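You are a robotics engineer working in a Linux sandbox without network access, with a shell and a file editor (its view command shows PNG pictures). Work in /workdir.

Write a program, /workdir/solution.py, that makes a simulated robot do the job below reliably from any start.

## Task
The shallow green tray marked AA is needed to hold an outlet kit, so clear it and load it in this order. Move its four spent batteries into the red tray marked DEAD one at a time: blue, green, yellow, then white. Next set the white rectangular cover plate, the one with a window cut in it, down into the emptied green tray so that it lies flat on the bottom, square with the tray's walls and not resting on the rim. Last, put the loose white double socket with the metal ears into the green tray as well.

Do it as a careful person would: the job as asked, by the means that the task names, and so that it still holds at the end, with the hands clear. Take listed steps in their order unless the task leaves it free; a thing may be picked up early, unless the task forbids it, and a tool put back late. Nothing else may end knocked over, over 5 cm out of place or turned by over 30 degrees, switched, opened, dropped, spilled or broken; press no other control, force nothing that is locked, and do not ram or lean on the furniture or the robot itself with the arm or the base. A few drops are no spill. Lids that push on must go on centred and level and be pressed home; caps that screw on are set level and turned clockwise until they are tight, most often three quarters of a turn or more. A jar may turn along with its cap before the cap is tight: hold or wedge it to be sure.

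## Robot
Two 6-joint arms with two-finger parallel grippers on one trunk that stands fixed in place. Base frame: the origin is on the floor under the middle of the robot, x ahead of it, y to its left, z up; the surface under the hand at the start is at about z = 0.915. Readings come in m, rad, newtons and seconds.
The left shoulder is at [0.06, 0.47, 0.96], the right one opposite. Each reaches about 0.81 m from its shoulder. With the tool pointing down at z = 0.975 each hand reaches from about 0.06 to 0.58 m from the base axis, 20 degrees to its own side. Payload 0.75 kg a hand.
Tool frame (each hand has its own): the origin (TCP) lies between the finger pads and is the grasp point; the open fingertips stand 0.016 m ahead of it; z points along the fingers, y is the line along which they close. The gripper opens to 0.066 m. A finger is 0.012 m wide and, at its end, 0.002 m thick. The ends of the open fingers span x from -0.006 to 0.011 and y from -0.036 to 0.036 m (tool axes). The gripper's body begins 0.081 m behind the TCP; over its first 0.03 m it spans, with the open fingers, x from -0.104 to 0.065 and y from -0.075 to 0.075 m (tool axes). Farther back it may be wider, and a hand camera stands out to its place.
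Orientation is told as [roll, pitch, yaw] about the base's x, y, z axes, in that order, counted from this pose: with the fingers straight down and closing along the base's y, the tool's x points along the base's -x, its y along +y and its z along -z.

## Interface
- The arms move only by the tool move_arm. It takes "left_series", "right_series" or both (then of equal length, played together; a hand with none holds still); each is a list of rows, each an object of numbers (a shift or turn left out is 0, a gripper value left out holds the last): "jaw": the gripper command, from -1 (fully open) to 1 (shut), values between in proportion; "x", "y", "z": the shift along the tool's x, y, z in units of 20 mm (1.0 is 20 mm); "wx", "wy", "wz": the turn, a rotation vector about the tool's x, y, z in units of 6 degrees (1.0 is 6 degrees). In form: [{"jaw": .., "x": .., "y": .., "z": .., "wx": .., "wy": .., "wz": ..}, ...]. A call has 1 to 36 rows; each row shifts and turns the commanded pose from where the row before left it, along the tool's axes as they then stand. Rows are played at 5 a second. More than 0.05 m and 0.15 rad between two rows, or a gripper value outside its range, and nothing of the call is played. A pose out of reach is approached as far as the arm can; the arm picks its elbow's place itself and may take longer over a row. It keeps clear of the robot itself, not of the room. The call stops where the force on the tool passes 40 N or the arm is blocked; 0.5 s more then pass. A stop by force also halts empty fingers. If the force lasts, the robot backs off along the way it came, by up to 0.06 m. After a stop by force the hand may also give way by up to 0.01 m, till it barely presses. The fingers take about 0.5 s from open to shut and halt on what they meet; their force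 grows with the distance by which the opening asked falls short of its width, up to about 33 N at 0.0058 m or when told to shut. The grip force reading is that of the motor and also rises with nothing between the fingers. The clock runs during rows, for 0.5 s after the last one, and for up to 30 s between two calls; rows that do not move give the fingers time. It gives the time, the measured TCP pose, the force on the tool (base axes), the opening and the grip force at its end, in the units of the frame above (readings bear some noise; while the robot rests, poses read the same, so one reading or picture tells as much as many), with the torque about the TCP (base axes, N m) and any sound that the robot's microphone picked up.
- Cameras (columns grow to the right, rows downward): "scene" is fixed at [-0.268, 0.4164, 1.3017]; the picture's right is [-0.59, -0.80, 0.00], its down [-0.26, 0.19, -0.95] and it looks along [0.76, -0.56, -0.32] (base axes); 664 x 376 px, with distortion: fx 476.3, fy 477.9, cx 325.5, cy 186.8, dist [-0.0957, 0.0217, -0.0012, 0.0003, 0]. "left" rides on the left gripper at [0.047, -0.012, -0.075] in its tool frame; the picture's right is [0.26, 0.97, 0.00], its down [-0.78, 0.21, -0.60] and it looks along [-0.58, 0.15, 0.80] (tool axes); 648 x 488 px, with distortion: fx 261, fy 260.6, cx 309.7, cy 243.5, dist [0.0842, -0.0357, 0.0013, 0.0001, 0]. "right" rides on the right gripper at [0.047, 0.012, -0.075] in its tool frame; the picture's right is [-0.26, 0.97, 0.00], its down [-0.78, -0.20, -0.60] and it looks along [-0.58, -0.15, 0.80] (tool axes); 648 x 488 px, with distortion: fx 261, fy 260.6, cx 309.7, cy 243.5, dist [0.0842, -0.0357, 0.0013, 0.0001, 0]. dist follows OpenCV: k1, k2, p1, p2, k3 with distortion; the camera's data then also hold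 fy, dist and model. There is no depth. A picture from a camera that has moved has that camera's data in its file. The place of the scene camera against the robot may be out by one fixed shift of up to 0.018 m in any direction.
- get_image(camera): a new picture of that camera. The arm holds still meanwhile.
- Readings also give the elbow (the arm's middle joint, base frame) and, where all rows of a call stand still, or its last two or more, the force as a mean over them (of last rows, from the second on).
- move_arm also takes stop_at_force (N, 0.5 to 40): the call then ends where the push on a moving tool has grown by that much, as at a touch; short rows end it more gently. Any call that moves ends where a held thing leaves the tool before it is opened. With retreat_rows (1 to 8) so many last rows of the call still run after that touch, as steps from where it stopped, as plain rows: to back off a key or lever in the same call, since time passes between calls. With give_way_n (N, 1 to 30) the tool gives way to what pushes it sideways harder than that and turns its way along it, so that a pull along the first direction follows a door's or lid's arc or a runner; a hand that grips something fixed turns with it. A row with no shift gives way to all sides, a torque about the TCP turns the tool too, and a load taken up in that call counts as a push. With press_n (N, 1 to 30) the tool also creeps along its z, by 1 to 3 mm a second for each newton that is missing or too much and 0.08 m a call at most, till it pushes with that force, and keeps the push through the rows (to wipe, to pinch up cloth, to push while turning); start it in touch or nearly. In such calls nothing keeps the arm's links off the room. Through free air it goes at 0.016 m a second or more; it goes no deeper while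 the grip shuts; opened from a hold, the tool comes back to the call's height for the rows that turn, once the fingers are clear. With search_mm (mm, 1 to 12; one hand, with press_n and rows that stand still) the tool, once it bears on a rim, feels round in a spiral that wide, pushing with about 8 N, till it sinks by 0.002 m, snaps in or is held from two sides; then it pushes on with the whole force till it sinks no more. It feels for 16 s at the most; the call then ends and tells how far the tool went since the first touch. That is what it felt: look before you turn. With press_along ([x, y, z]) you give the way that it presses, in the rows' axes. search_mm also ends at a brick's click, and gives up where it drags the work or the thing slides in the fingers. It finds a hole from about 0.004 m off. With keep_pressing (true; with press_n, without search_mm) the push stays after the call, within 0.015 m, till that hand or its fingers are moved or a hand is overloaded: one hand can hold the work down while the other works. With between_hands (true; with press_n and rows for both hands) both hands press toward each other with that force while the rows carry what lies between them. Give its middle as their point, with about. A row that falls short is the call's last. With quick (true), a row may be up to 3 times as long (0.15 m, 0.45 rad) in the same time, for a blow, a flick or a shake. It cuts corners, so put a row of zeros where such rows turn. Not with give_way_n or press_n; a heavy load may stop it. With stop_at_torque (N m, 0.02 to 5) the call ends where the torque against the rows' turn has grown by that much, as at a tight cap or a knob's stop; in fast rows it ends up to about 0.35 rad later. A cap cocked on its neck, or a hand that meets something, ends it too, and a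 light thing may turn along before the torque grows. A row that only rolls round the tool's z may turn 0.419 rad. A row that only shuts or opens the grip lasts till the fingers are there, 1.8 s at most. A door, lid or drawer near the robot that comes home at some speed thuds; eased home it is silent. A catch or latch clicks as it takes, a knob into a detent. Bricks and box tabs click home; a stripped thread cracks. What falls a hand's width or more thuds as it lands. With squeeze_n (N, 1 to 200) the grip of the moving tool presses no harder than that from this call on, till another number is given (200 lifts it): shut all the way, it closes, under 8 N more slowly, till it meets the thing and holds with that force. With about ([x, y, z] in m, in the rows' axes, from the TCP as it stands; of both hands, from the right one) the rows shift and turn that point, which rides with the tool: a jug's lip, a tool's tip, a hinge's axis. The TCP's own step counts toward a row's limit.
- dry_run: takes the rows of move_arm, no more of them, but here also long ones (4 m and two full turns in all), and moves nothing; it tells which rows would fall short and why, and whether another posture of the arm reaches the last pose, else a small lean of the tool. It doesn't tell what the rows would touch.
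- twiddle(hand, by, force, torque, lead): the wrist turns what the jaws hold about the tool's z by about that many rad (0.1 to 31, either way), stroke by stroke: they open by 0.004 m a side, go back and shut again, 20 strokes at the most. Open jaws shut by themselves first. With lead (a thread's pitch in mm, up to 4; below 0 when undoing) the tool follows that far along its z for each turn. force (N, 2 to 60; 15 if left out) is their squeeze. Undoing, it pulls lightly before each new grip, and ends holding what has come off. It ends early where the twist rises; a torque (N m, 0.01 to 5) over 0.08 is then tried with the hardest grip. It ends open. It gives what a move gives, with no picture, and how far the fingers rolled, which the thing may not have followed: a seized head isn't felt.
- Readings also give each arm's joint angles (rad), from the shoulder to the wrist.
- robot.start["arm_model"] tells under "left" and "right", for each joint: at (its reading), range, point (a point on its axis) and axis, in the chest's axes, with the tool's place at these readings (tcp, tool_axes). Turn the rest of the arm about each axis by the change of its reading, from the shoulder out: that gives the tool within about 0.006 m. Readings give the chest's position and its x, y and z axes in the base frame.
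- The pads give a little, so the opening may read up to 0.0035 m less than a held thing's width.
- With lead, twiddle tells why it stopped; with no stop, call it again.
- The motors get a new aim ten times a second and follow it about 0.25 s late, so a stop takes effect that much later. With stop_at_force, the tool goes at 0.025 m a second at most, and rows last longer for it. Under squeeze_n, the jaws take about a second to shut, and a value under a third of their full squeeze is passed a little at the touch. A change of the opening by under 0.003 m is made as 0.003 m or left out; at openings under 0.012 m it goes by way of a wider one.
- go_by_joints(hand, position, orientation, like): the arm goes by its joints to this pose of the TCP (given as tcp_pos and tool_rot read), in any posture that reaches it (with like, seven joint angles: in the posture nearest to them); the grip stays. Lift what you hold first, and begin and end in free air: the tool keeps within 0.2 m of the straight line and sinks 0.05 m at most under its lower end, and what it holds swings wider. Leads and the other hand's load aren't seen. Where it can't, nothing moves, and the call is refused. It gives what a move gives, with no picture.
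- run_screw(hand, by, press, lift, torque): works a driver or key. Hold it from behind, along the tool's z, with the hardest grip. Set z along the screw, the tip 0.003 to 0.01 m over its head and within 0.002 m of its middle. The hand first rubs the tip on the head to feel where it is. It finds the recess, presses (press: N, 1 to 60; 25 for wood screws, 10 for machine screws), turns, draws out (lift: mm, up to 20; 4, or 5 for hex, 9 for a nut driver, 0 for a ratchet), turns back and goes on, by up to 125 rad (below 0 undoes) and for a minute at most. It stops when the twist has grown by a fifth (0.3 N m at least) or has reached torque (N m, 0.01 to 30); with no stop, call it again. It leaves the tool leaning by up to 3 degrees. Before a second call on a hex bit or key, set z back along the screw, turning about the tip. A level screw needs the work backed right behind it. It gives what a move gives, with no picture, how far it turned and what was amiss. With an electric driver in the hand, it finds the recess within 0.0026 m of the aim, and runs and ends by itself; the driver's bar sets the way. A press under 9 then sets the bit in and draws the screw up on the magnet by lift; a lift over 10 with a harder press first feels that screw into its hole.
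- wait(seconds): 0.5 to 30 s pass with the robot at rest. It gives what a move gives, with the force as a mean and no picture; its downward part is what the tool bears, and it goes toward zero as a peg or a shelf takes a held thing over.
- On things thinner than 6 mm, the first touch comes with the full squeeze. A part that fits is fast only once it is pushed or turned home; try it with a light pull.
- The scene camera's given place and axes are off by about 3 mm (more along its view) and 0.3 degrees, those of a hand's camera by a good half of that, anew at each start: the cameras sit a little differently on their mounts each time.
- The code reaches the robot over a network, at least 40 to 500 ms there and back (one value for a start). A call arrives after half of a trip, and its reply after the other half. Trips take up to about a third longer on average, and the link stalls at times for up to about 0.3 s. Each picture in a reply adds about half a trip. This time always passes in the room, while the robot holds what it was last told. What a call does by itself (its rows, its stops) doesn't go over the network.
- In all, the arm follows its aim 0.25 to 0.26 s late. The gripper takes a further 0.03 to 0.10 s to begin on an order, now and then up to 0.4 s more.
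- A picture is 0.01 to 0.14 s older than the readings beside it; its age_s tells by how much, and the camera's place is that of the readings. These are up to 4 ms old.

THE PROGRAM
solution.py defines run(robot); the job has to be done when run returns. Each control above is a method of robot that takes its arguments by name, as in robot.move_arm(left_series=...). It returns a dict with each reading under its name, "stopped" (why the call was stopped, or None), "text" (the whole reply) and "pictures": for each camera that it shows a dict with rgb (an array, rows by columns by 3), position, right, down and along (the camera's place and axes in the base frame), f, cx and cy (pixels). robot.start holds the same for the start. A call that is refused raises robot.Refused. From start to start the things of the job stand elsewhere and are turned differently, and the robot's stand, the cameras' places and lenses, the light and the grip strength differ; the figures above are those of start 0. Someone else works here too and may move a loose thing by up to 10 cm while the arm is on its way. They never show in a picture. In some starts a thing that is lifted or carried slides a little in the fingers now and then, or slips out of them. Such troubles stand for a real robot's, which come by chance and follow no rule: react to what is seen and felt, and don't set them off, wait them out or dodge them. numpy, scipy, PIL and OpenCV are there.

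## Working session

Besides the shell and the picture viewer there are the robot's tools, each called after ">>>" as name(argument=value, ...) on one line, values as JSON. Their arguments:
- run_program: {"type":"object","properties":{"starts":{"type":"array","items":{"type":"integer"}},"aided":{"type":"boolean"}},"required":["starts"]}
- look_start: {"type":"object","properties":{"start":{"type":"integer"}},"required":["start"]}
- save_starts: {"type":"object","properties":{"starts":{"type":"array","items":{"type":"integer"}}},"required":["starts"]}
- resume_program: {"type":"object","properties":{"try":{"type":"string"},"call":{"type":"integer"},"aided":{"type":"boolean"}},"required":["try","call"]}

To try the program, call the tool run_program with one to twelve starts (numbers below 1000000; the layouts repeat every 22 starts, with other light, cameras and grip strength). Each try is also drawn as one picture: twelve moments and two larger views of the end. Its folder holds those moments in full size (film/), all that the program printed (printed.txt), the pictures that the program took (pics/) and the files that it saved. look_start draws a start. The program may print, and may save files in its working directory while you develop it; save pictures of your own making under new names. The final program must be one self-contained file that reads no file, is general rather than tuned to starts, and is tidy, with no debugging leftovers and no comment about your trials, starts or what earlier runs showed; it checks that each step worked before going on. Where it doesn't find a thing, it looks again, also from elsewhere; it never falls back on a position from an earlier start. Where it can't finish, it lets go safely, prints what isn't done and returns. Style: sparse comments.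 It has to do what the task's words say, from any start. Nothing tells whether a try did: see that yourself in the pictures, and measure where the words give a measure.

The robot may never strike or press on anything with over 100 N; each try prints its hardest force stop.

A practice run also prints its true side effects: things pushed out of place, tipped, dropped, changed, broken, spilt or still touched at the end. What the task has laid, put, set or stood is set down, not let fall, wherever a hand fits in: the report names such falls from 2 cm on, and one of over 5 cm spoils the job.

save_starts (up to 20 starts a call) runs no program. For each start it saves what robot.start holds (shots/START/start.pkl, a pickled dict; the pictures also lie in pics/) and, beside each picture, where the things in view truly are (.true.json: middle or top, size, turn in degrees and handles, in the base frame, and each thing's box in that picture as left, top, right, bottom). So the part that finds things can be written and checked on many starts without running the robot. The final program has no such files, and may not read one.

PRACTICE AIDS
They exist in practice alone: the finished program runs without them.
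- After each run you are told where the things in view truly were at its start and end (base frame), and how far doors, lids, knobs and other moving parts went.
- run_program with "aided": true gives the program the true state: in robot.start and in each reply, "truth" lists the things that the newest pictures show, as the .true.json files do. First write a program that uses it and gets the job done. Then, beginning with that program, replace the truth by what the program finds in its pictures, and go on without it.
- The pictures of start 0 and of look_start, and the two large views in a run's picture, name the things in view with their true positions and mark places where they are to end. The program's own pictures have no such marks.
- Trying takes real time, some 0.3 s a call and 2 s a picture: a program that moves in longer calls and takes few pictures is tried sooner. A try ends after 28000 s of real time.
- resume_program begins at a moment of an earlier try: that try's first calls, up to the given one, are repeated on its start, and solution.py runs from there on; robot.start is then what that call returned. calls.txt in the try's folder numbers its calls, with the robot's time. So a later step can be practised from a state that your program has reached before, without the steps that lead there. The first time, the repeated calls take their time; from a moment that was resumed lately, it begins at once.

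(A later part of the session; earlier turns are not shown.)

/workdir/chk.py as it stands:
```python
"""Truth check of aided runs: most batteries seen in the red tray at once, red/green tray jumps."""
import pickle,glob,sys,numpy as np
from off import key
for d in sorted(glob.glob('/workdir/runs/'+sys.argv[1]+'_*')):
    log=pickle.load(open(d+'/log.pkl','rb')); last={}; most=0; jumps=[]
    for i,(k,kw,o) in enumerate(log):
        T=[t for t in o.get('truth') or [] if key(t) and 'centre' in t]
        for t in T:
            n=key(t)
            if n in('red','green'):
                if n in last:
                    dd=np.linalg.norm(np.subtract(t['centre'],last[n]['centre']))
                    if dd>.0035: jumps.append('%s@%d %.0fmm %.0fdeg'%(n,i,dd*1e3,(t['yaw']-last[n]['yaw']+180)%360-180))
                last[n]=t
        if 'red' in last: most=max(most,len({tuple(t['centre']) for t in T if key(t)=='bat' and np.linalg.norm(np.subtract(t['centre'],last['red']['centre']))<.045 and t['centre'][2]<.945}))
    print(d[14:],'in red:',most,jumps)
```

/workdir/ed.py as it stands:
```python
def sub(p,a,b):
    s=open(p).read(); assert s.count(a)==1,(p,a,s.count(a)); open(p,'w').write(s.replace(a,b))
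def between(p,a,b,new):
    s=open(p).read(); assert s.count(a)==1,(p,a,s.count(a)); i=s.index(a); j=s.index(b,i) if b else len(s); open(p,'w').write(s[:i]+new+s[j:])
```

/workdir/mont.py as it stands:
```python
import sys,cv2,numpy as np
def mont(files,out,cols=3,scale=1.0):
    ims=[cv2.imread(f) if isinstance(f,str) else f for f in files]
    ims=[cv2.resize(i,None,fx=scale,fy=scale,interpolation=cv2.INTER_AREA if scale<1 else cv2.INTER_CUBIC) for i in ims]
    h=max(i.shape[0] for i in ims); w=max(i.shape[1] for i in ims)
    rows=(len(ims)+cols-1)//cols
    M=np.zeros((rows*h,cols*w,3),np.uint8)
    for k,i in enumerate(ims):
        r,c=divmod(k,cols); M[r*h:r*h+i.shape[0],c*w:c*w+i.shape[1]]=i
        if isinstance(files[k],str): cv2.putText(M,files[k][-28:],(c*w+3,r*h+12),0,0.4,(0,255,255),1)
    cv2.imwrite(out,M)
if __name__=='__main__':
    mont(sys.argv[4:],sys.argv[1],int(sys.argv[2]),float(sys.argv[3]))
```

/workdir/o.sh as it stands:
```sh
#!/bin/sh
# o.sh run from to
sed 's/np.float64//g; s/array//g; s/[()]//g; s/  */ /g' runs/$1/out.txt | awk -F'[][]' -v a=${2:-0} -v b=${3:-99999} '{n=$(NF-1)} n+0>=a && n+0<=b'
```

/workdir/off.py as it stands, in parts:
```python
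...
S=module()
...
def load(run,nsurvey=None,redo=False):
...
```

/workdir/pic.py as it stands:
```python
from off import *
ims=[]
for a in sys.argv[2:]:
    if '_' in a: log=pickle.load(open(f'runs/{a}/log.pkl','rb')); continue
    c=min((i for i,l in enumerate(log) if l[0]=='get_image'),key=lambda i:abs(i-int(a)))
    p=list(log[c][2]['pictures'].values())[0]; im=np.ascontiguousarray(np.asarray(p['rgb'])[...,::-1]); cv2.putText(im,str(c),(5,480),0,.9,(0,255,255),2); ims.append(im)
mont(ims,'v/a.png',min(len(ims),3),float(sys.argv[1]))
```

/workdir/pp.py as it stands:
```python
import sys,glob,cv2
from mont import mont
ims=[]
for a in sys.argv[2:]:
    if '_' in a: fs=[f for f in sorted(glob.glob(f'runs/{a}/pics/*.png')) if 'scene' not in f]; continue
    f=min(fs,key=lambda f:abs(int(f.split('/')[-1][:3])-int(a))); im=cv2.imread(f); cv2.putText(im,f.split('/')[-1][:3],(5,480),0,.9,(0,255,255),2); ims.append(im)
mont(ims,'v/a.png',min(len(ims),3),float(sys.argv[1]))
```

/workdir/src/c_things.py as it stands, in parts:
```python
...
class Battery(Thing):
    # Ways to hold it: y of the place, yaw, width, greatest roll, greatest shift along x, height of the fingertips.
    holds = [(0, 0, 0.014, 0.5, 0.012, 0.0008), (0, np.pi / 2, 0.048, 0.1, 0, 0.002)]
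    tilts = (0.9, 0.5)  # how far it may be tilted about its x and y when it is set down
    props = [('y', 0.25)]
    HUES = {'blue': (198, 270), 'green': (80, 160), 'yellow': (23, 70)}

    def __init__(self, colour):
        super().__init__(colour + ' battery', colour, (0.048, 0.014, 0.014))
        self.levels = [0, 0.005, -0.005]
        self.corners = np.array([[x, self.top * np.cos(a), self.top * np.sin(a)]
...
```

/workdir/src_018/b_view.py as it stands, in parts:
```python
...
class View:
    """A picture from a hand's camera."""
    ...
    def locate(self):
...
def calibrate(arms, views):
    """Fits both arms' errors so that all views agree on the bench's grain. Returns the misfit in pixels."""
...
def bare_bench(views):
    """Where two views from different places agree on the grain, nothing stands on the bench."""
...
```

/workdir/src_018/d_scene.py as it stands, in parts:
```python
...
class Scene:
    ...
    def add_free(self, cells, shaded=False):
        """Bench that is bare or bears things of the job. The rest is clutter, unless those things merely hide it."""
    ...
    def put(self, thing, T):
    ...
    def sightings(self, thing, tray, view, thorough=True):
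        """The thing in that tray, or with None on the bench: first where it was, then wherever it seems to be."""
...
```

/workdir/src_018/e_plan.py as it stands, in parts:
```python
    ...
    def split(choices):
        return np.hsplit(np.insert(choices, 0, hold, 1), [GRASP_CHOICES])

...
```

```bash
cd /workdir; export OMP_NUM_THREADS=1; python3 chk.py 019; ./o.sh 019_start124 136 162 | grep -v "find [ygb]" | cut -c1-130; echo; ./o.sh 019_start124 270 | cut -c1-130; echo; for s in 110 112; do ./o.sh 019_start$s | grep "pick\|place" | cut -c1-70; done; python3 pic.py 0.62 019_start124 140 152 284
```

```text
019_start110 in red: 4 []
019_start112 in red: 4 []
019_start116 in red: 4 ['red@16 49mm 1deg', 'red@17 8mm 0deg', 'red@18 7mm 0deg']
019_start121 in red: 4 ['red@61 4mm 0deg']
019_start122 in red: 4 ['red@93 4mm 0deg']
019_start123 in red: 4 []
019_start124 in red: 4 []
019_start125 in red: 4 []
#find white battery 1.0, 0.98, [ 0.5323, -0.0762, 0.926 ], 93.0, 0.0 [136]
#pick white battery right 15.2 w 0.014 0.0213 lean 28 [[-1. -0.21 -0.34 -0.81 -0.54 -0.17]] [136]
#follow white battery 0.82 1.0 [-0.3 0.4 0. ] [140]
#near [-0.5 0.6 0.9] [143]
#lower 0 [-0.5 0.5 0.1] [ 0.2 -0.2 0.1] [144]
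STOPPED stopped in row 1 right hand: the held thing left the tool; the comma [146]
#closed 0.0 [1.3 2.2 6.8] [146]
Trying again: the fingers missed the white battery. [150]
#view right [5.0, 3.2] [ 0.506 -0.093 0.988] [150]
#find white battery 1.0, 1.0, [ 0.5382, -0.0742, 0.926 ], 93.3, 0.0 [154]
#pick white battery right 13.1 w 0.048 0.0542 lean 25 [[ 1. 0.18 0.54 0.07 -0.68 -0.02]] [154]
#follow white battery 1.0 1.0 [-0.8 0.8 0. ] [158]
#near [ 0.1 0.2 -0.2] [162]

#held 0.74 1.0 [ 0.5 -0.1 -0.7] [ 0.1 -0.2 0.1] [272]
#follow green tray 0.29 1.0 [-0.2 0.5 0. ] [272]
#near [-0.4 -0.6 0.4] [277]
#lower 1.0 [-0.3 -0.3 -0.7] [0.1 0.1 0. ] [278]
#view right [5.1, 3.0] [ 0.465 -0.097 1.003] [282]
#find green tray 1.0, 1.0, [ 0.4888, -0.0773, 0.926 ], 2.9, 0.0 [285]
#find socket 1.0, 0.99, [ 0.4891, -0.0776, 0.937 ], 16.2, 0.0 [285]
#find cover plate None [285]
All done. [286]

#pick blue battery left 4.0 w 0.014 0.0194 lean 16 [[-1. 0.2 0.3 0.31 
#place red tray [0.3612 0.2534 0.9255] 137.4 lean 20 [53]
#pick green battery left 1.8 w 0.014 0.0243 lean 15 [[-1. 0.14 0.3 -0.
#place red tray [0.3267 0.2184 0.9255] 126.6 lean 21 [81]
#pick yellow battery left 3.7 w 0.014 0.0248 lean 17 [[-1. 0.86 0.31 -
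#place red tray [0.3543 0.2256 0.9258] 133.7 lean 16 [107]
#pick white battery left 8.6 w 0.014 0.0206 lean 25 [[-1. 0.26 0.31 -0
#place red tray [0.3641 0.2368 0.9361] 138.0 lean 9 [137]
#pick cover plate right 6.4 w 0.0185 0.0347 lean 34 [[-1. -0.91 -0.75 
#place green tray [0.4939 0.0599 0.9289] 31.3 lean 36 [164]
#pick socket left 1.6 w 0.034 0.052 lean 9 [[ 1. -0.04 -0.2 -0.13 1. -
#place green tray [0.4916 0.0627 0.9397] 18.3 lean 15 [195]
#pick blue battery left 3.0 w 0.048 0.0557 lean 4 [[ 1. 0.12 0.08 0.22
#place red tray [0.4056 0.2868 0.927 ] -7.5 lean 2 [51]
#pick green battery left 1.8 w 0.014 0.0237 lean 5 [[-1. -0.8 -0. -0.1
#place red tray [0.3862 0.2456 0.9259] -8.2 lean 16 [79]
#pick yellow battery left 3.9 w 0.048 0.0555 lean 4 [[ 1. 0.27 0.08 0.
#place red tray [0.4036 0.2681 0.9262] -8.1 lean 1 [113]
#pick white battery left 5.9 w 0.048 0.056 lean 8 [[ 1. 0.79 0.17 0.19
#place red tray [0.396 0.235 0.9346] -8.0 lean 21 [148]
#pick cover plate left 6.8 w 0.0185 0.0356 lean 33 [[-1. 0.1 0.72 -0.4
#place green tray [0.4343 0.1106 0.9277] 115.5 lean 34 [178]
#pick socket left 0.1 w 0.034 0.052 lean 0 [[-1. 0.12 0.01 -0.01 1. 0.
#place green tray [0.4325 0.1107 0.937 ] 128.0 lean 1 [210]
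```

View /workdir/v/a.png

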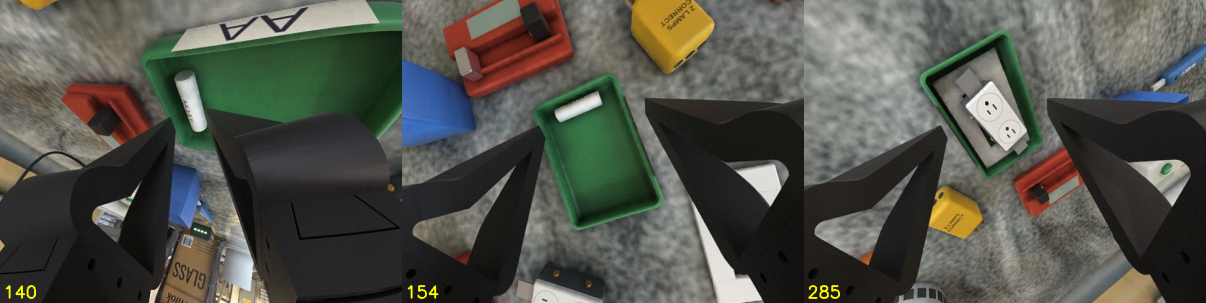

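```bash
cd /workdir && cat > t33.py <<'E'
import glob,re,sys
num=lambda l:[float(x) for x in re.findall(r'-?\d+\.\d*(?:e-?\d+)?',l.replace('float64',''))]
R=[]
for f in sorted(glob.glob('runs/%s_*/out.txt'%sys.argv[1])):
    for l in open(f):
        if l.startswith('#pick'): p=num(l); name=l.split()[1]; bat='battery' in l
        if l.startswith('#lower'): lo=num(l)[-4]
        if l.startswith('#closed') and bat and p[1]==.014: c=num(l); R.append((abs(p[-3]),abs(p[-4]),p[0],lo,round(c[-1]-lo,1),c[0],f[5:-8]))
print(len(R))
for r in sorted(R)[-22:]: print(r)
print([r for r in R if r[4]>1.5 or r[5]<.011])
E
python3 t33.py '01[2-59]'
```

```text
144
(0.72, 0.31, 8.6, 0.7, 0.0, 0.0124, '019_start110')
(0.73, 0.49, 11.5, -0.2, -0.2, 0.0125, '012_start21')
(0.73, 0.6, 5.4, 2.5, 2.3, 0.0115, '015_start37')
(0.75, 0.37, 8.5, 0.1, 0.1, 0.0125, '014_start34')
(0.76, 0.17, 10.7, 0.3, 0.0, 0.0125, '012_start14')
(0.76, 0.4, 5.0, 2.6, 0.0, 0.0125, '014_start35')
(0.78, 0.19, 8.1, 1.7, 0.6, 0.0126, '013_start18')
(0.78, 0.23, 7.6, 1.6, -0.4, 0.0125, '015_start40')
(0.78, 0.49, 8.0, 0.6, 0.4, 0.0125, '014_start23')
(0.8, 0.3, 8.3, -0.4, 2.9, 0.0125, '014_start22')
(0.81, 0.34, 15.2, 0.1, 6.7, 0.0, '019_start124')
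(0.82, 0.21, 6.3, -1.0, -1.0, 0.0125, '014_start30')
(0.82, 0.23, 6.3, 0.8, 0.1, 0.0124, '014_start29')
(0.83, 0.36, 4.8, 1.4, -2.3, 0.0125, '012_start13')
(0.83, 0.41, 4.9, 7.1, 2.1, 0.0112, '019_start123')
(0.83, 0.74, 10.3, 1.3, 2.3, 0.0121, '013_start14')
(0.84, 0.35, 10.5, 0.5, -0.3, 0.0126, '012_start12')
(0.85, 0.27, 7.6, 0.9, 0.2, 0.0124, '014_start32')
(0.86, 0.15, 11.4, -2.7, -0.1, 0.0126, '013_start14')
(1.0, 0.48, 7.7, 2.7, 11.4, 0.0, '014_start35')
(1.0, 0.64, 8.7, 2.3, -2.0, 0.0125, '019_start125')
(1.0, 0.66, 8.5, 2.6, -2.5, 0.0124, '012_start15')
[(0.83, 0.74, 10.3, 1.3, 2.3, 0.0121, '013_start14'), (0.07, 0.08, 6.6, 0.3, 2.0, 0.0124, '013_start3'), (0.24, 0.32, 3.9, 0.4, 1.8, 0.0125, '014_start22'), (0.8, 0.3, 8.3, -0.4, 2.9, 0.0125, '014_start22'), (0.53, 0.44, 6.6, -1.7, 2.2, 0.0126, '014_start26'), (0.17, 0.35, 4.2, -0.5, 2.0, 0.0125, '014_start26'), (0.41, 0.2, 2.3, -0.8, 2.3, 0.0125, '014_start30'), (1.0, 0.48, 7.7, 2.7, 11.4, 0.0, '014_start35'), (0.12, 0.23, 2.8, 0.7, 1.9, 0.0126, '015_start36'), (0.73, 0.6, 5.4, 2.5, 2.3, 0.0115, '015_start37'), (0.01, 0.07, 6.8, -0.2, 2.9, 0.0124, '015_start37'), (0.27, 0.06, 6.3, -0.6, 2.3, 0.0126, '015_start39'), (0.31, 0.3, 4.0, -1.4, 2.9, 0.0124, '019_start110'), (0.34, 0.31, 3.7, -0.4, 2.3, 0.0124, '019_start110'), (0.83, 0.41, 4.9, 7.1, 2.1, 0.0112, '019_start123'), (0.81, 0.34, 15.2, 0.1, 6.7, 0.0, '019_start124')]
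```

```bash
cd /workdir && cat t13.py | head -40; export OMP_NUM_THREADS=1; python3 - <<'E'
from ed import *
sub('src/c_things.py',"(0, 0, 0.014, 0.5, 0.012, 0.0008)","(0, 0, 0.014, 0.39, 0.012, 0.0008)")
E
(timeout 570 python3 t13.py 0 1 2 3 4 5 6 7 8 9 10 > v/p1.txt 2>&1 & timeout 570 python3 t13.py 11 12 13 14 15 16 17 18 19 20 21 > v/p2.txt 2>&1; wait); cat v/p1.txt v/p2.txt | cut -c1-260
```

```text
from off import *
from lay import layout
import time,io,contextlib
np.set_printoptions(precision=2,suppress=True,linewidth=200)
def scene_for(s):
    L=layout(s); sc=S.Scene()
    r=Stub(); r.start=pickle.load(open(f'shots/{s}/start.pkl','rb')); arms=[S.Arm(r,'left'),S.Arm(r,'right')]
    P=S.WORKTOP.points(0)
    bt=[t for t in L['other'] if t['name']=='battery tester']; x0=bt[0]['centre'][0] if bt else .6
    free=(P[...,0]>x0-.36)&(P[...,0]<x0-.04)&(np.abs(P[...,1])<.5)
    for t in L['other']:
        if 'size' in t and 'centre' in t and len(t['size'])==3:
            free&=S.box_distance(S.apply(S.inv(S.flat_pose(*t['centre'],np.radians(t['yaw']))),P),t['size'])>0
    sc.add_free(free)
    f=lambda t,a=0:S.flat_pose(*t['centre'],np.radians(t['yaw']+a))
    sc.put(sc.green,f(L['green'])); sc.put(sc.red,f(L['red']))
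    for th,n in ((sc.plate,'plate'),(sc.socket,'outlet')):
        T=f(L[n],90); T[2,3]=S.BENCH+th.top; sc.put(th,T)
    for k,b in enumerate(sc.batteries): sc.put(b,sc.green.pose@S.flat_pose(-.042+.028*k,0,0,np.pi/2))
    return sc,arms
if __name__=='__main__':
  for s in map(int,sys.argv[1:]):
    sc,arms=scene_for(s)
    for th,tray in sc.steps.items():
        for k in range(3):
            t=time.time(); p=S.plan_step(sc,arms,th,tray)
            grip,w,o,_=th.grasp(p.grasp); T,_=S.spot(sc,th,p.goal,p.spot)
            g1=min(g[0] for g in sc.gaps(S.apply(th.pose@grip,S.hand_points(o))).values())
            G=sc.gaps(np.concatenate([S.apply(T@grip,S.hand_points(w+.003)),S.apply(T,th.surface)],1),[th])
            g2=G[tray][0]; g3=min(G[b][0] for b in sc.batteries if b in G)
            loc=S.inv(tray.pose)@T[0]
            print(s,th.name[:6],p.arm.name[0],'tray ' if p.goal is tray else 'RELAY','c%.1f'%p.cost,'w%.0f+%.0f'%(w[0]*1e3,(o-w)[0]*1e3),'lean %.0f/%.0f'%(np.degrees(S.slant(th.pose@grip[0])),np.degrees(S.slant((T@grip)[0]))),'gaps %.1f %.1f %.0f'%(g1*1e3,g2*1e3,g3*1e3),'at',(loc[:2,3]*1e3).round(),round(np.degrees(S.heading(loc))),'fall %.0f'%((T[0,2,3]-th.top-sc.floor(th,tray if p.goal is tray else None))*1e3),'%.0fs'%(time.time()-t))
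            sc.put(th,S.flat_pose(*T[0,:2,3],sc.floor(th,tray if p.goal is tray else None)+th.top,S.heading(T[0])))
            if p.goal is tray: break
0 blue b l tray  c4.9 w14+5 lean 17/17 gaps 2.9 6.8 30 at [22.  9.] 95 fall -0 3s
0 green  l tray  c1.9 w14+10 lean 14/21 gaps 4.3 7.2 15 at [-24.   2.] 85 fall -1 3s
0 yellow l tray  c3.6 w14+10 lean 16/13 gaps 4.4 8.2 3 at [-1. -8.] 95 fall 1 4s
0 white  l tray  c8.4 w14+8 lean 22/5 gaps 3.8 8.0 2 at [-13.  -8.] 88 fall 11 4s
0 cover  r tray  c6.3 w18+16 lean 33/36 gaps 8.2 3.9 30 at [ 0. -2.] 0 fall 8 7s
0 socket l tray  c1.6 w34+18 lean 9/15 gaps 7.8 8.4 30 at [0. 1.] -13 fall 3 6s
1 blue b l tray  c7.0 w14+4 lean 24/25 gaps 2.3 7.2 30 at [-3. 18.] -171 fall -0 4s
1 green  l tray  c3.3 w14+11 lean 24/26 gaps 4.0 6.6 6 at [ -4. -20.] 172 fall -0 5s
1 yellow l tray  c5.5 w14+10 lean 25/7 gaps 4.6 7.8 3 at [13. -1.] -175 fall 6 4s
1 white  l tray  c10.0 w14+8 lean 29/7 gaps 3.6 7.1 2 at [ 14. -11.] 168 fall 11 12s
1 cover  r tray  c2.3 w18+18 lean 6/13 gaps 8.8 3.9 30 at [ 0. -2.] 0 fall 6 3s
1 socket l tray  c3.2 w34+18 lean 16/25 gaps 7.5 8.2 30 at [-0.  1.] 164 fall 4 6s
2 blue b l tray  c2.9 w48+7 lean 2/0 gaps 3.7 3.9 30 at [ 0. 20.] -180 fall 0 5s
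2 green  l tray  c1.9 w14+10 lean 4/14 gaps 4.4 7.2 10 at [  6. -17.] -180 fall -0 5s
2 yellow l tray  c4.1 w48+8 lean 1/0 gaps 3.8 4.4 3 at [-0.  2.] 179 fall 1 4s
2 white  l tray  c5.0 w48+8 lean 5/9 gaps 3.6 4.5 2 at [  1. -30.] -180 fall 9 3s
2 cover  l tray  c6.7 w18+18 lean 34/35 gaps 8.7 4.0 27 at [0. 2.] 0 fall 7 7s
2 socket l tray  c0.1 w34+18 lean 0/0 gaps 8.0 8.3 30 at [0. 0.] 12 fall 0 6s
3 blue b r tray  c7.0 w14+6 lean 16/31 gaps 3.1 7.0 30 at [24. -1.] -97 fall 7 7s
3 green  r tray  c4.0 w14+8 lean 8/33 gaps 4.2 4.3 5 at [-10.  24.] -179 fall -0 7s
3 yellow r tray  c4.6 w14+11 lean 12/27 gaps 3.9 5.6 5 at [-15. -10.] -90 fall 6 7s
3 white  r tray  c8.1 w14+6 lean 13/31 gaps 3.2 9.0 3 at [ 5. -6.] -91 fall 9 7s
3 cover  r tray  c2.4 w18+18 lean 3/11 gaps 9.0 3.9 30 at [0. 2.] 180 fall 7 3s
3 socket r tray  c0.4 w34+18 lean 6/6 gaps 7.9 8.4 30 at [-0.  0.] 12 fall 0 5s
4 blue b l tray  c7.4 w48+5 lean 37/5 gaps 2.3 4.3 30 at [-0. 23.] 1 fall -0 6s
4 green  l tray  c5.0 w14+7 lean 21/22 gaps 2.5 7.6 11 at [ -6. -17.] -7 fall -0 7s
4 yellow l tray  c5.3 w48+7 lean 23/0 gaps 3.1 4.5 4 at [0. 5.] 0 fall -0 6s
4 white  l tray  c6.1 w48+7 lean 17/10 gaps 3.5 4.3 2 at [  1. -30.] 0 fall 10 6s
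4 cover  r tray  c4.1 w18+16 lean 17/21 gaps 8.1 4.0 30 at [0. 2.] 180 fall 7 3s
4 socket r tray  c1.5 w34+18 lean 16/17 gaps 7.8 8.4 30 at [-0.  1.] -166 fall 1 5s
5 blue b l tray  c3.3 w48+7 lean 10/3 gaps 3.6 4.3 30 at [ 2. 21.] 1 fall 1 3s
5 green  l tray  c2.2 w14+9 lean 4/18 gaps 3.9 7.2 11 at [ -4. -19.] 1 fall -0 3s
5 yellow l tray  c4.2 w48+8 lean 1/7 gaps 3.6 4.1 5 at [3. 2.] 2 fall 2 4s
5 white  l tray  c7.1 w48+8 lean 6/11 gaps 3.4 7.0 1 at [  0. -10.] 1 fall 11 4s
5 cover  r RELAY c6.7 w18+18 lean 2/2 gaps 8.9 30.0 30 at [-142.   74.] -87 fall 0 19s
5 cover  l tray  c2.8 w18+17 lean 8/12 gaps 8.6 3.3 30 at [0. 3.] 180 fall 5 5s
5 socket l tray  c0.3 w34+18 lean 4/4 gaps 8.0 8.4 30 at [0. 0.] 12 fall 0 3s
6 blue b l tray  c2.9 w48+8 lean 0/4 gaps 3.7 4.1 30 at [ 3. 26.] 1 fall 1 3s
6 green  l tray  c1.7 w14+9 lean 4/18 gaps 4.4 7.1 15 at [ 12. -19.] 1 fall -0 3s
6 yellow l tray  c3.4 w14+10 lean 6/1 gaps 4.4 12.2 2 at [2. 3.] 1 fall 1 3s
6 white  l tray  c6.6 w48+7 lean 12/9 gaps 3.3 4.2 1 at [  1. -30.] -179 fall 10 3s
6 cover  r RELAY c6.7 w18+18 lean 3/3 gaps 8.9 30.0 30 at [ -91. -126.] -56 fall 0 18s
6 cover  l tray  c2.5 w18+18 lean 10/13 gaps 9.0 3.3 30 at [0. 3.] 0 fall 5 6s
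6 socket l tray  c0.3 w34+18 lean 7/7 gaps 8.0 8.4 30 at [ 0. -0.] -13 fall 0 6s
7 blue b l tray  c3.3 w48+7 lean 17/1 gaps 3.4 4.3 30 at [  0. -24.] -180 fall -0 7s
7 green  l tray  c2.7 w14+10 lean 15/18 gaps 4.5 7.4 12 at [-14.  16.] -172 fall -0 8s
7 yellow l tray  c4.7 w14+10 lean 19/12 gaps 4.6 8.7 3 at [13. -2.] 5 fall 2 7s
7 white  l tray  c9.1 w14+9 lean 24/10 gaps 3.8 8.3 2 at [-14.   3.] 24 fall 10 20s
7 cover  r tray  c2.8 w18+18 lean 4/12 gaps 9.0 3.9 30 at [ 0. -2.] 180 fall 6 5s
7 socket l tray  c1.7 w34+17 lean 19/19 gaps 7.0 8.5 30 at [-0.  1.] -15 fall 0 5s
8 blue b l tray  c3.2 w48+7 lean 17/2 gaps 3.5 4.4 30 at [  0. -24.] -179 fall 1 3s
8 green  l tray  c2.6 w14+11 lean 15/17 gaps 4.7 7.2 13 at [-13.  17.] -173 fall 0 3s
8 yellow l tray  c3.9 w14+11 lean 18/21 gaps 4.8 5.9 4 at [27. 10.] -95 fall -0 3s
8 white  l tray  c7.3 w14+8 lean 25/4 gaps 4.0 9.3 3 at [-12.  -4.] 178 fall 5 3s
8 cover  r RELAY c7.6 w18+18 lean 1/1 gaps 8.9 30.0 30 at [ -83. -113.] -29 fall 0 8s
8 cover  l tray  c3.8 w18+18 lean 22/24 gaps 8.7 3.3 30 at [ 0. -3.] 0 fall 6 5s
8 socket l tray  c1.3 w34+18 lean 19/19 gaps 7.9 8.4 30 at [-0.  1.] 167 fall 0 5s
9 blue b r tray  c4.0 w48+7 lean 2/11 gaps 3.4 3.4 30 at [ 3. 19.] 2 fall 2 5s
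9 green  r tray  c2.2 w14+9 lean 4/24 gaps 4.5 7.4 7 at [-12. -21.] -5 fall -0 5s
9 yellow r tray  c5.3 w14+10 lean 14/19 gaps 4.6 7.3 3 at [12. -4.] -5 fall 6 6s
9 white  r tray  c7.6 w14+7 lean 15/29 gaps 3.6 4.6 3 at [-30.   7.] 97 fall 9 6s
9 cover  r tray  c2.3 w18+18 lean 4/12 gaps 9.0 3.9 30 at [-0. -2.] 0 fall 6 2s
9 socket r tray  c0.3 w34+18 lean 8/8 gaps 8.0 8.3 30 at [-0. -0.] -168 fall 0 5s
10 blue b l tray  c2.7 w48+8 lean 6/0 gaps 3.6 4.1 30 at [  0. -20.] 0 fall 0 3s
10 green  l tray  c2.6 w14+11 lean 10/13 gaps 4.9 7.1 9 at [14. 16.] -6 fall -1 3s
10 yellow l tray  c4.8 w48+8 lean 17/2 gaps 3.4 5.0 4 at [-0. -2.] -1 fall 3 3s
10 white  l tray  c7.0 w48+7 lean 23/8 gaps 3.1 4.7 1 at [ 1. 29.] 0 fall 10 3s
10 cover  r RELAY c6.3 w18+18 lean 0/0 gaps 9.0 30.0 30 at [   4. -147.] -41 fall 0 16s
10 cover  l tray  c2.9 w18+18 lean 16/18 gaps 8.9 3.3 30 at [0. 3.] 0 fall 5 5s
10 socket l tray  c0.8 w34+18 lean 15/15 gaps 8.0 8.3 30 at [-0. -0.] -169 fall 0 5s
11 blue b l tray  c5.2 w48+7 lean 29/2 gaps 2.4 4.7 30 at [-1. 23.] 0 fall 1 7s
11 green  r tray  c2.7 w14+9 lean 18/18 gaps 4.4 7.3 11 at [-14. -12.] -6 fall 0 6s
11 yellow r tray  c3.5 w14+10 lean 9/27 gaps 4.5 5.2 2 at [28. -1.] 83 fall -0 8s
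11 white  r tray  c7.7 w14+8 lean 16/27 gaps 4.1 15.3 3 at [-5.  6.] -1 fall 9 8s
11 cover  r tray  c2.5 w18+18 lean 0/11 gaps 9.0 3.9 30 at [-0. -2.] 180 fall 6 3s
11 socket r tray  c0.5 w34+18 lean 6/6 gaps 7.9 8.3 30 at [-0. -0.] 13 fall 0 5s
12 blue b l tray  c5.2 w14+5 lean 17/17 gaps 2.9 7.3 30 at [-11.  17.] -175 fall -1 6s
12 green  l tray  c2.4 w14+10 lean 16/22 gaps 4.3 7.0 7 at [ -4. -20.] 174 fall -0 7s
12 yellow l tray  c4.7 w14+10 lean 19/7 gaps 4.4 5.6 3 at [15.  3.] 175 fall 6 7s
12 white  l tray  c8.4 w14+7 lean 21/20 gaps 3.3 4.4 2 at [ 29. -12.] 95 fall 10 7s
12 cover  r tray  c2.2 w18+18 lean 3/9 gaps 8.9 3.3 30 at [-0. -3.] 0 fall 5 7s
12 socket l tray  c1.6 w34+18 lean 4/16 gaps 7.9 8.4 30 at [0. 1.] 167 fall 4 6s
13 blue b l tray  c5.1 w48+7 lean 28/2 gaps 2.5 4.3 30 at [ -0. -21.] 0 fall -0 7s
13 green  l tray  c5.7 w14+12 lean 30/25 gaps 5.8 6.6 12 at [ 8. 19.] 171 fall 0 8s
13 yellow r tray  c6.7 w14+9 lean 17/34 gaps 4.6 6.1 4 at [-14.  -0.] -3 fall 7 8s
13 white  r RELAY c10.9 w48+8 lean 0/1 gaps 3.7 30.0 30 at [-155.   16.] -125 fall 0 26s
13 white  l tray  c5.9 w48+17 lean 11/9 gaps 8.4 7.4 2 at [ 0. 10.] 173 fall 11 6s
13 cover  r tray  c2.3 w18+18 lean 0/9 gaps 9.0 3.3 30 at [0. 3.] 0 fall 5 3s
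13 socket r tray  c0.5 w34+18 lean 1/1 gaps 8.0 8.3 30 at [0. 0.] 168 fall 0 5s
14 blue b r RELAY c9.8 w48+8 lean 6/27 gaps 3.7 17.6 30 at [-135.  -27.] -6 fall -0 21s
14 blue b l tray  c1.5 w14+15 lean 13/22 gaps 7.8 7.3 30 at [ 10. -20.] 5 fall -0 6s
14 green  l tray  c7.9 w14+8 lean 41/28 gaps 4.0 7.2 9 at [-25.   6.] 76 fall 5 6s
14 yellow r tray  c8.7 w14+11 lean 20/43 gaps 4.8 5.1 6 at [11.  5.] -64 fall 9 7s
14 white  r tray  c12.0 w14+6 lean 16/46 gaps 3.4 5.2 1 at [30. 11.] 81 fall 10 20s
14 cover  r tray  c2.8 w18+18 lean 11/16 gaps 8.9 3.9 30 at [ 0. -2.] 180 fall 7 5s
14 socket r tray  c0.7 w34+18 lean 14/14 gaps 7.9 8.4 30 at [-0. -0.] 13 fall 0 5s
15 blue b r RELAY c6.6 w48+7 lean 18/3 gaps 3.5 30.0 30 at [-165.   51.] -145 fall -0 23s
15 blue b l tray  c1.1 w14+17 lean 9/18 gaps 9.0 7.5 30 at [-23.   8.] -93 fall -0 7s
15 green  l tray  c6.2 w14+12 lean 36/28 gaps 5.1 7.4 17 at [22. -1.] -83 fall 2 7s
15 yellow r RELAY c8.0 w14+9 lean 5/6 gaps 4.0 30.0 30 at [-161.   48.] -83 fall -0 23s
15 yellow l tray  c3.4 w14+16 lean 8/6 gaps 8.4 7.5 3 at [-1. -9.] -90 fall 0 6s
15 white  r RELAY c13.3 w48+8 lean 0/2 gaps 3.8 30.0 30 at [-164.   65.] 169 fall -0 20s
15 white  l tray  c6.7 w14+11 lean 14/1 gaps 5.7 10.3 2 at [-12.  -6.] -96 fall 12 6s
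15 cover  r tray  c2.5 w18+18 lean 5/12 gaps 9.0 3.9 30 at [-0. -2.] 0 fall 6 3s
15 socket r tray  c3.0 w34+15 lean 19/19 gaps 5.6 8.3 30 at [ 0. -0.] 168 fall 0 5s
16 blue b l tray  c3.0 w48+8 lean 5/7 gaps 3.6 4.1 30 at [ 3. 23.] -179 fall 2 3s
16 green  l tray  c2.6 w14+11 lean 9/14 gaps 4.8 7.4 12 at [ 10. -16.] -177 fall -0 3s
16 yellow l tray  c4.3 w48+8 lean 19/1 gaps 3.0 4.2 5 at [1. 4.] -180 fall -0 3s
16 white  l tray  c7.9 w48+7 lean 23/5 gaps 3.0 3.6 3 at [-30.   3.] -87 fall 11 3s
16 cover  r RELAY c6.4 w18+18 lean 0/0 gaps 9.0 30.0 30 at [ -47. -143.] 125 fall 0 17s
16 cover  l tray  c2.8 w18+18 lean 15/18 gaps 8.9 3.4 30 at [0. 3.] 180 fall 5 5s
16 socket l tray  c0.8 w34+18 lean 15/15 gaps 8.0 8.2 30 at [-0.  0.] 169 fall 0 5s
17 blue b r RELAY c6.0 w48+8 lean 0/7 gaps 3.8 30.0 30 at [142.  46.] -100 fall -0 9s
17 blue b l tray  c0.9 w14+18 lean 10/18 gaps 9.3 7.3 30 at [-23.  -9.] -86 fall -0 5s
17 green  r tray  c7.4 w14+10 lean 20/42 gaps 4.7 4.2 7 at [  9. -18.] 10 fall 9 6s
17 yellow r tray  c8.2 w14+7 lean 17/42 gaps 4.0 5.4 6 at [8. 5.] 4 fall 10 6s
17 white  r RELAY c10.8 w48+7 lean 9/10 gaps 3.7 30.0 30 at [137.  15.] -89 fall 0 18s
17 white  l tray  c2.1 w48+16 lean 7/10 gaps 7.8 4.4 4 at [-0. 26.] 0 fall 3 6s
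17 cover  r tray  c2.3 w18+18 lean 2/11 gaps 8.9 3.9 30 at [0. 2.] 180 fall 6 5s
17 socket r tray  c0.3 w34+18 lean 5/5 gaps 7.9 8.4 30 at [-0.  0.] 167 fall 0 5s
18 blue b l tray  c3.8 w48+7 lean 19/1 gaps 3.2 4.4 30 at [ -0. -24.] 180 fall -0 3s
18 green  l tray  c2.1 w14+10 lean 14/18 gaps 4.4 6.4 4 at [23. 10.] -93 fall -0 3s
18 yellow l tray  c2.4 w14+10 lean 15/21 gaps 4.4 6.2 4 at [-25.  10.] -85 fall -0 3s
18 white  l tray  c5.9 w14+8 lean 20/11 gaps 4.0 6.3 3 at [-2. 11.] -91 fall 0 3s
18 cover  l tray  c5.3 w18+18 lean 27/26 gaps 8.9 2.5 30 at [-0. -3.] 180 fall 5 5s
18 socket l tray  c1.6 w34+18 lean 11/14 gaps 7.8 8.3 30 at [0. 1.] -13 fall 2 5s
19 blue b l tray  c3.0 w48+7 lean 4/4 gaps 3.6 4.5 30 at [-3. 24.] 0 fall 2 6s
19 green  l tray  c2.1 w14+10 lean 9/18 gaps 4.5 7.0 12 at [-13. -18.] -7 fall -0 6s
19 yellow l tray  c4.2 w14+11 lean 15/3 gaps 4.6 8.4 3 at [13.  1.] -8 fall 3 6s
19 white  r tray  c8.0 w48+7 lean 8/26 gaps 3.3 5.4 2 at [ 3. -8.] -7 fall 11 6s
19 cover  r tray  c3.2 w18+17 lean 13/18 gaps 8.1 3.9 30 at [ 0. -2.] 0 fall 7 2s
19 socket l tray  c0.9 w34+18 lean 14/14 gaps 8.0 8.4 30 at [-0. -0.] 13 fall 0 5s
20 blue b r tray  c3.9 w48+7 lean 8/9 gaps 3.7 4.1 30 at [-5. 22.] 178 fall 3 5s
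20 green  r tray  c2.2 w14+8 lean 3/23 gaps 4.2 7.2 10 at [ 10. -21.] 2 fall -0 6s
20 yellow r tray  c5.0 w14+10 lean 7/15 gaps 4.5 8.0 2 at [-13.  -1.] -6 fall 4 6s
20 white  r tray  c6.5 w48+8 lean 0/16 gaps 3.8 6.2 2 at [-3. 10.] 177 fall 11 7s
20 cover  r tray  c2.2 w18+18 lean 0/9 gaps 8.9 3.3 30 at [0. 3.] 180 fall 5 3s
20 socket r tray  c0.4 w34+18 lean 1/1 gaps 8.0 8.3 30 at [-0. -0.] 12 fall 0 5s
21 blue b r RELAY c5.8 w48+8 lean 0/1 gaps 3.8 30.0 30 at [-174.  -40.] -137 fall -0 10s
21 blue b l tray  c0.7 w14+17 lean 5/17 gaps 9.1 7.1 30 at [-24.   9.] -92 fall -0 5s
21 green  r RELAY c5.1 w14+9 lean 4/1 gaps 4.5 30.0 30 at [-172.  -45.] 76 fall -0 10s
21 green  l tray  c0.7 w14+18 lean 5/18 gaps 9.4 7.6 16 at [24.  7.] 92 fall -0 6s
21 yellow r RELAY c6.8 w14+10 lean 5/4 gaps 4.4 30.0 30 at [-164.  -36.] 30 fall 0 10s
21 yellow l tray  c2.3 w14+18 lean 3/3 gaps 9.5 9.8 3 at [ 1. -7.] 88 fall 0 6s
21 white  r RELAY c10.9 w48+8 lean 0/1 gaps 3.7 30.0 30 at [-174.  -62.] -128 fall 0 10s
21 white  l tray  c6.0 w14+16 lean 9/8 gaps 8.5 10.2 1 at [-17.  -6.] -89 fall 12 6s
21 cover  r tray  c2.4 w18+18 lean 0/8 gaps 9.0 3.3 30 at [ 0. -3.] 0 fall 5 3s
21 socket r tray  c0.7 w34+18 lean 8/8 gaps 7.9 8.4 30 at [ 0. -0.] -12 fall 0 2s
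```

```bash
cd /workdir && python3 pp.py 0.62 018_start112 6 8 11 44 222 227
```

```text
(no output)
```

View /workdir/v/a.png

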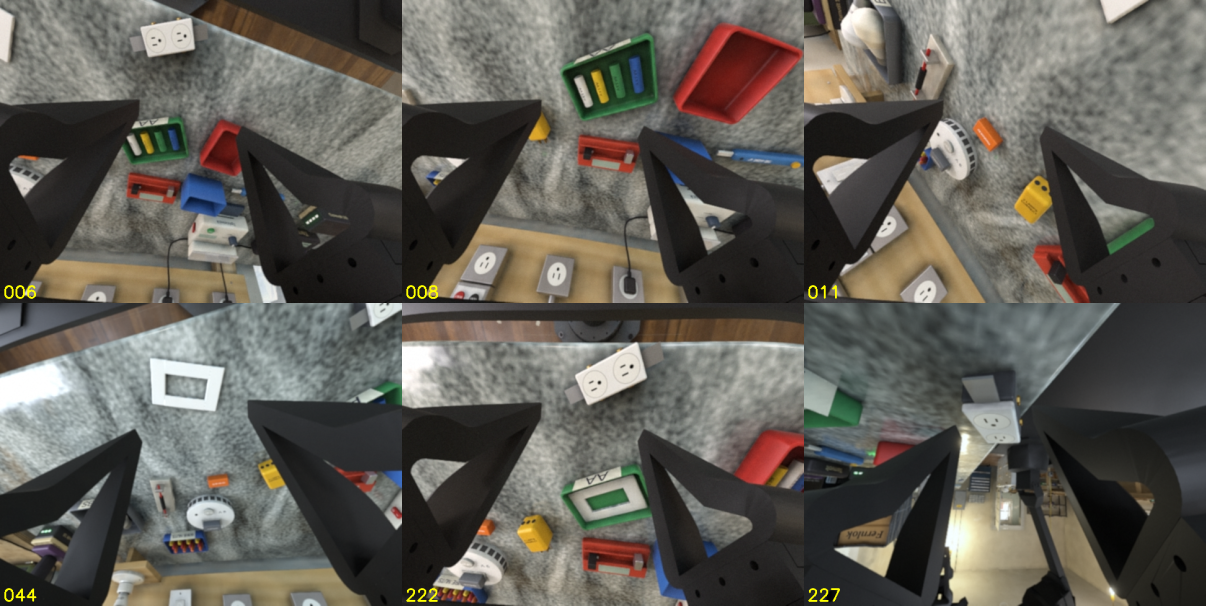

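```bash
cd /workdir && cat > t34.py <<'E'
from off import *
import json,io,contextlib
def from_pics(run,like):
    arms,_,log=load(like); views=[]
    for f in [f for f in sorted(glob.glob(f'runs/{run}/pics/*.png')) if '/000' not in f]:
        n=f[:-4].split('_')[-1]; d=json.load(open(f[:-3]+'json')); d['rgb']=cv2.imread(f)[...,::-1]; arm=arms[n=='right']; arm.width=.066
        arm.robot.next={'pictures':{n:d}}; views.append(S.View(arm))
    for a in arms: a.calibration=a.calibration*0
    print(S.calibrate(arms,views[:16])); return arms,[v.locate() for v in views]
def survey(views):
    sc=S.Scene(); bare=S.bare_bench(views[:16]); sc.add_free(bare); P=[]
    for th in sc.things[:4]:
        found=[s for v in views[:16] for s in sc.sightings(th,None,v,False) if s.score>.3]
        if found: sc.put(th,max(found,key=lambda s:s.score).pose)
        P.append(th.pose)
    return bare,P
if __name__=='__main__':
  for run in sys.argv[1:]:
    views=from_pics(run,'019'+run[3:])[1] if run[:3]=='018' else load(run)[1]
    pickle.dump(survey(views),open(f'runs/{run}/bare.pkl','wb'))
E
cat > t35.py <<'E'
from off import *
ims=[]
for f in sorted(f for p in sys.argv[2:] for f in glob.glob(f'runs/{p}/bare.pkl')):
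    bare,P=pickle.load(open(f,'rb')); sc=S.Scene(); sc.add_free(bare)
    for th,T in zip(sc.things,P):
        if T is not None: sc.put(th,T)
    im=np.zeros(bare.shape+(3,),np.uint8); im[sc.room>0]=60; im[sc.free]=(0,160,0); im[bare]=170; im[sc.to_clutter==0]=(0,0,220)
    cv2.putText(im,f[5:-9],(5,28),0,1.0,(0,255,255),2); ims.append(im)
mont(ims,'v/a.png',min(len(ims),int(1.95/float(sys.argv[1]))),float(sys.argv[1]))
E
export OMP_NUM_THREADS=1; (python3 t34.py 018_start112 018_start110 $(ls runs | grep '^01[93]') > /dev/null & python3 t34.py 018_start116 $(ls runs | grep '^01[45]') >/dev/null; wait); python3 t35.py 0.32 '*'
```

```text
(no output)
```

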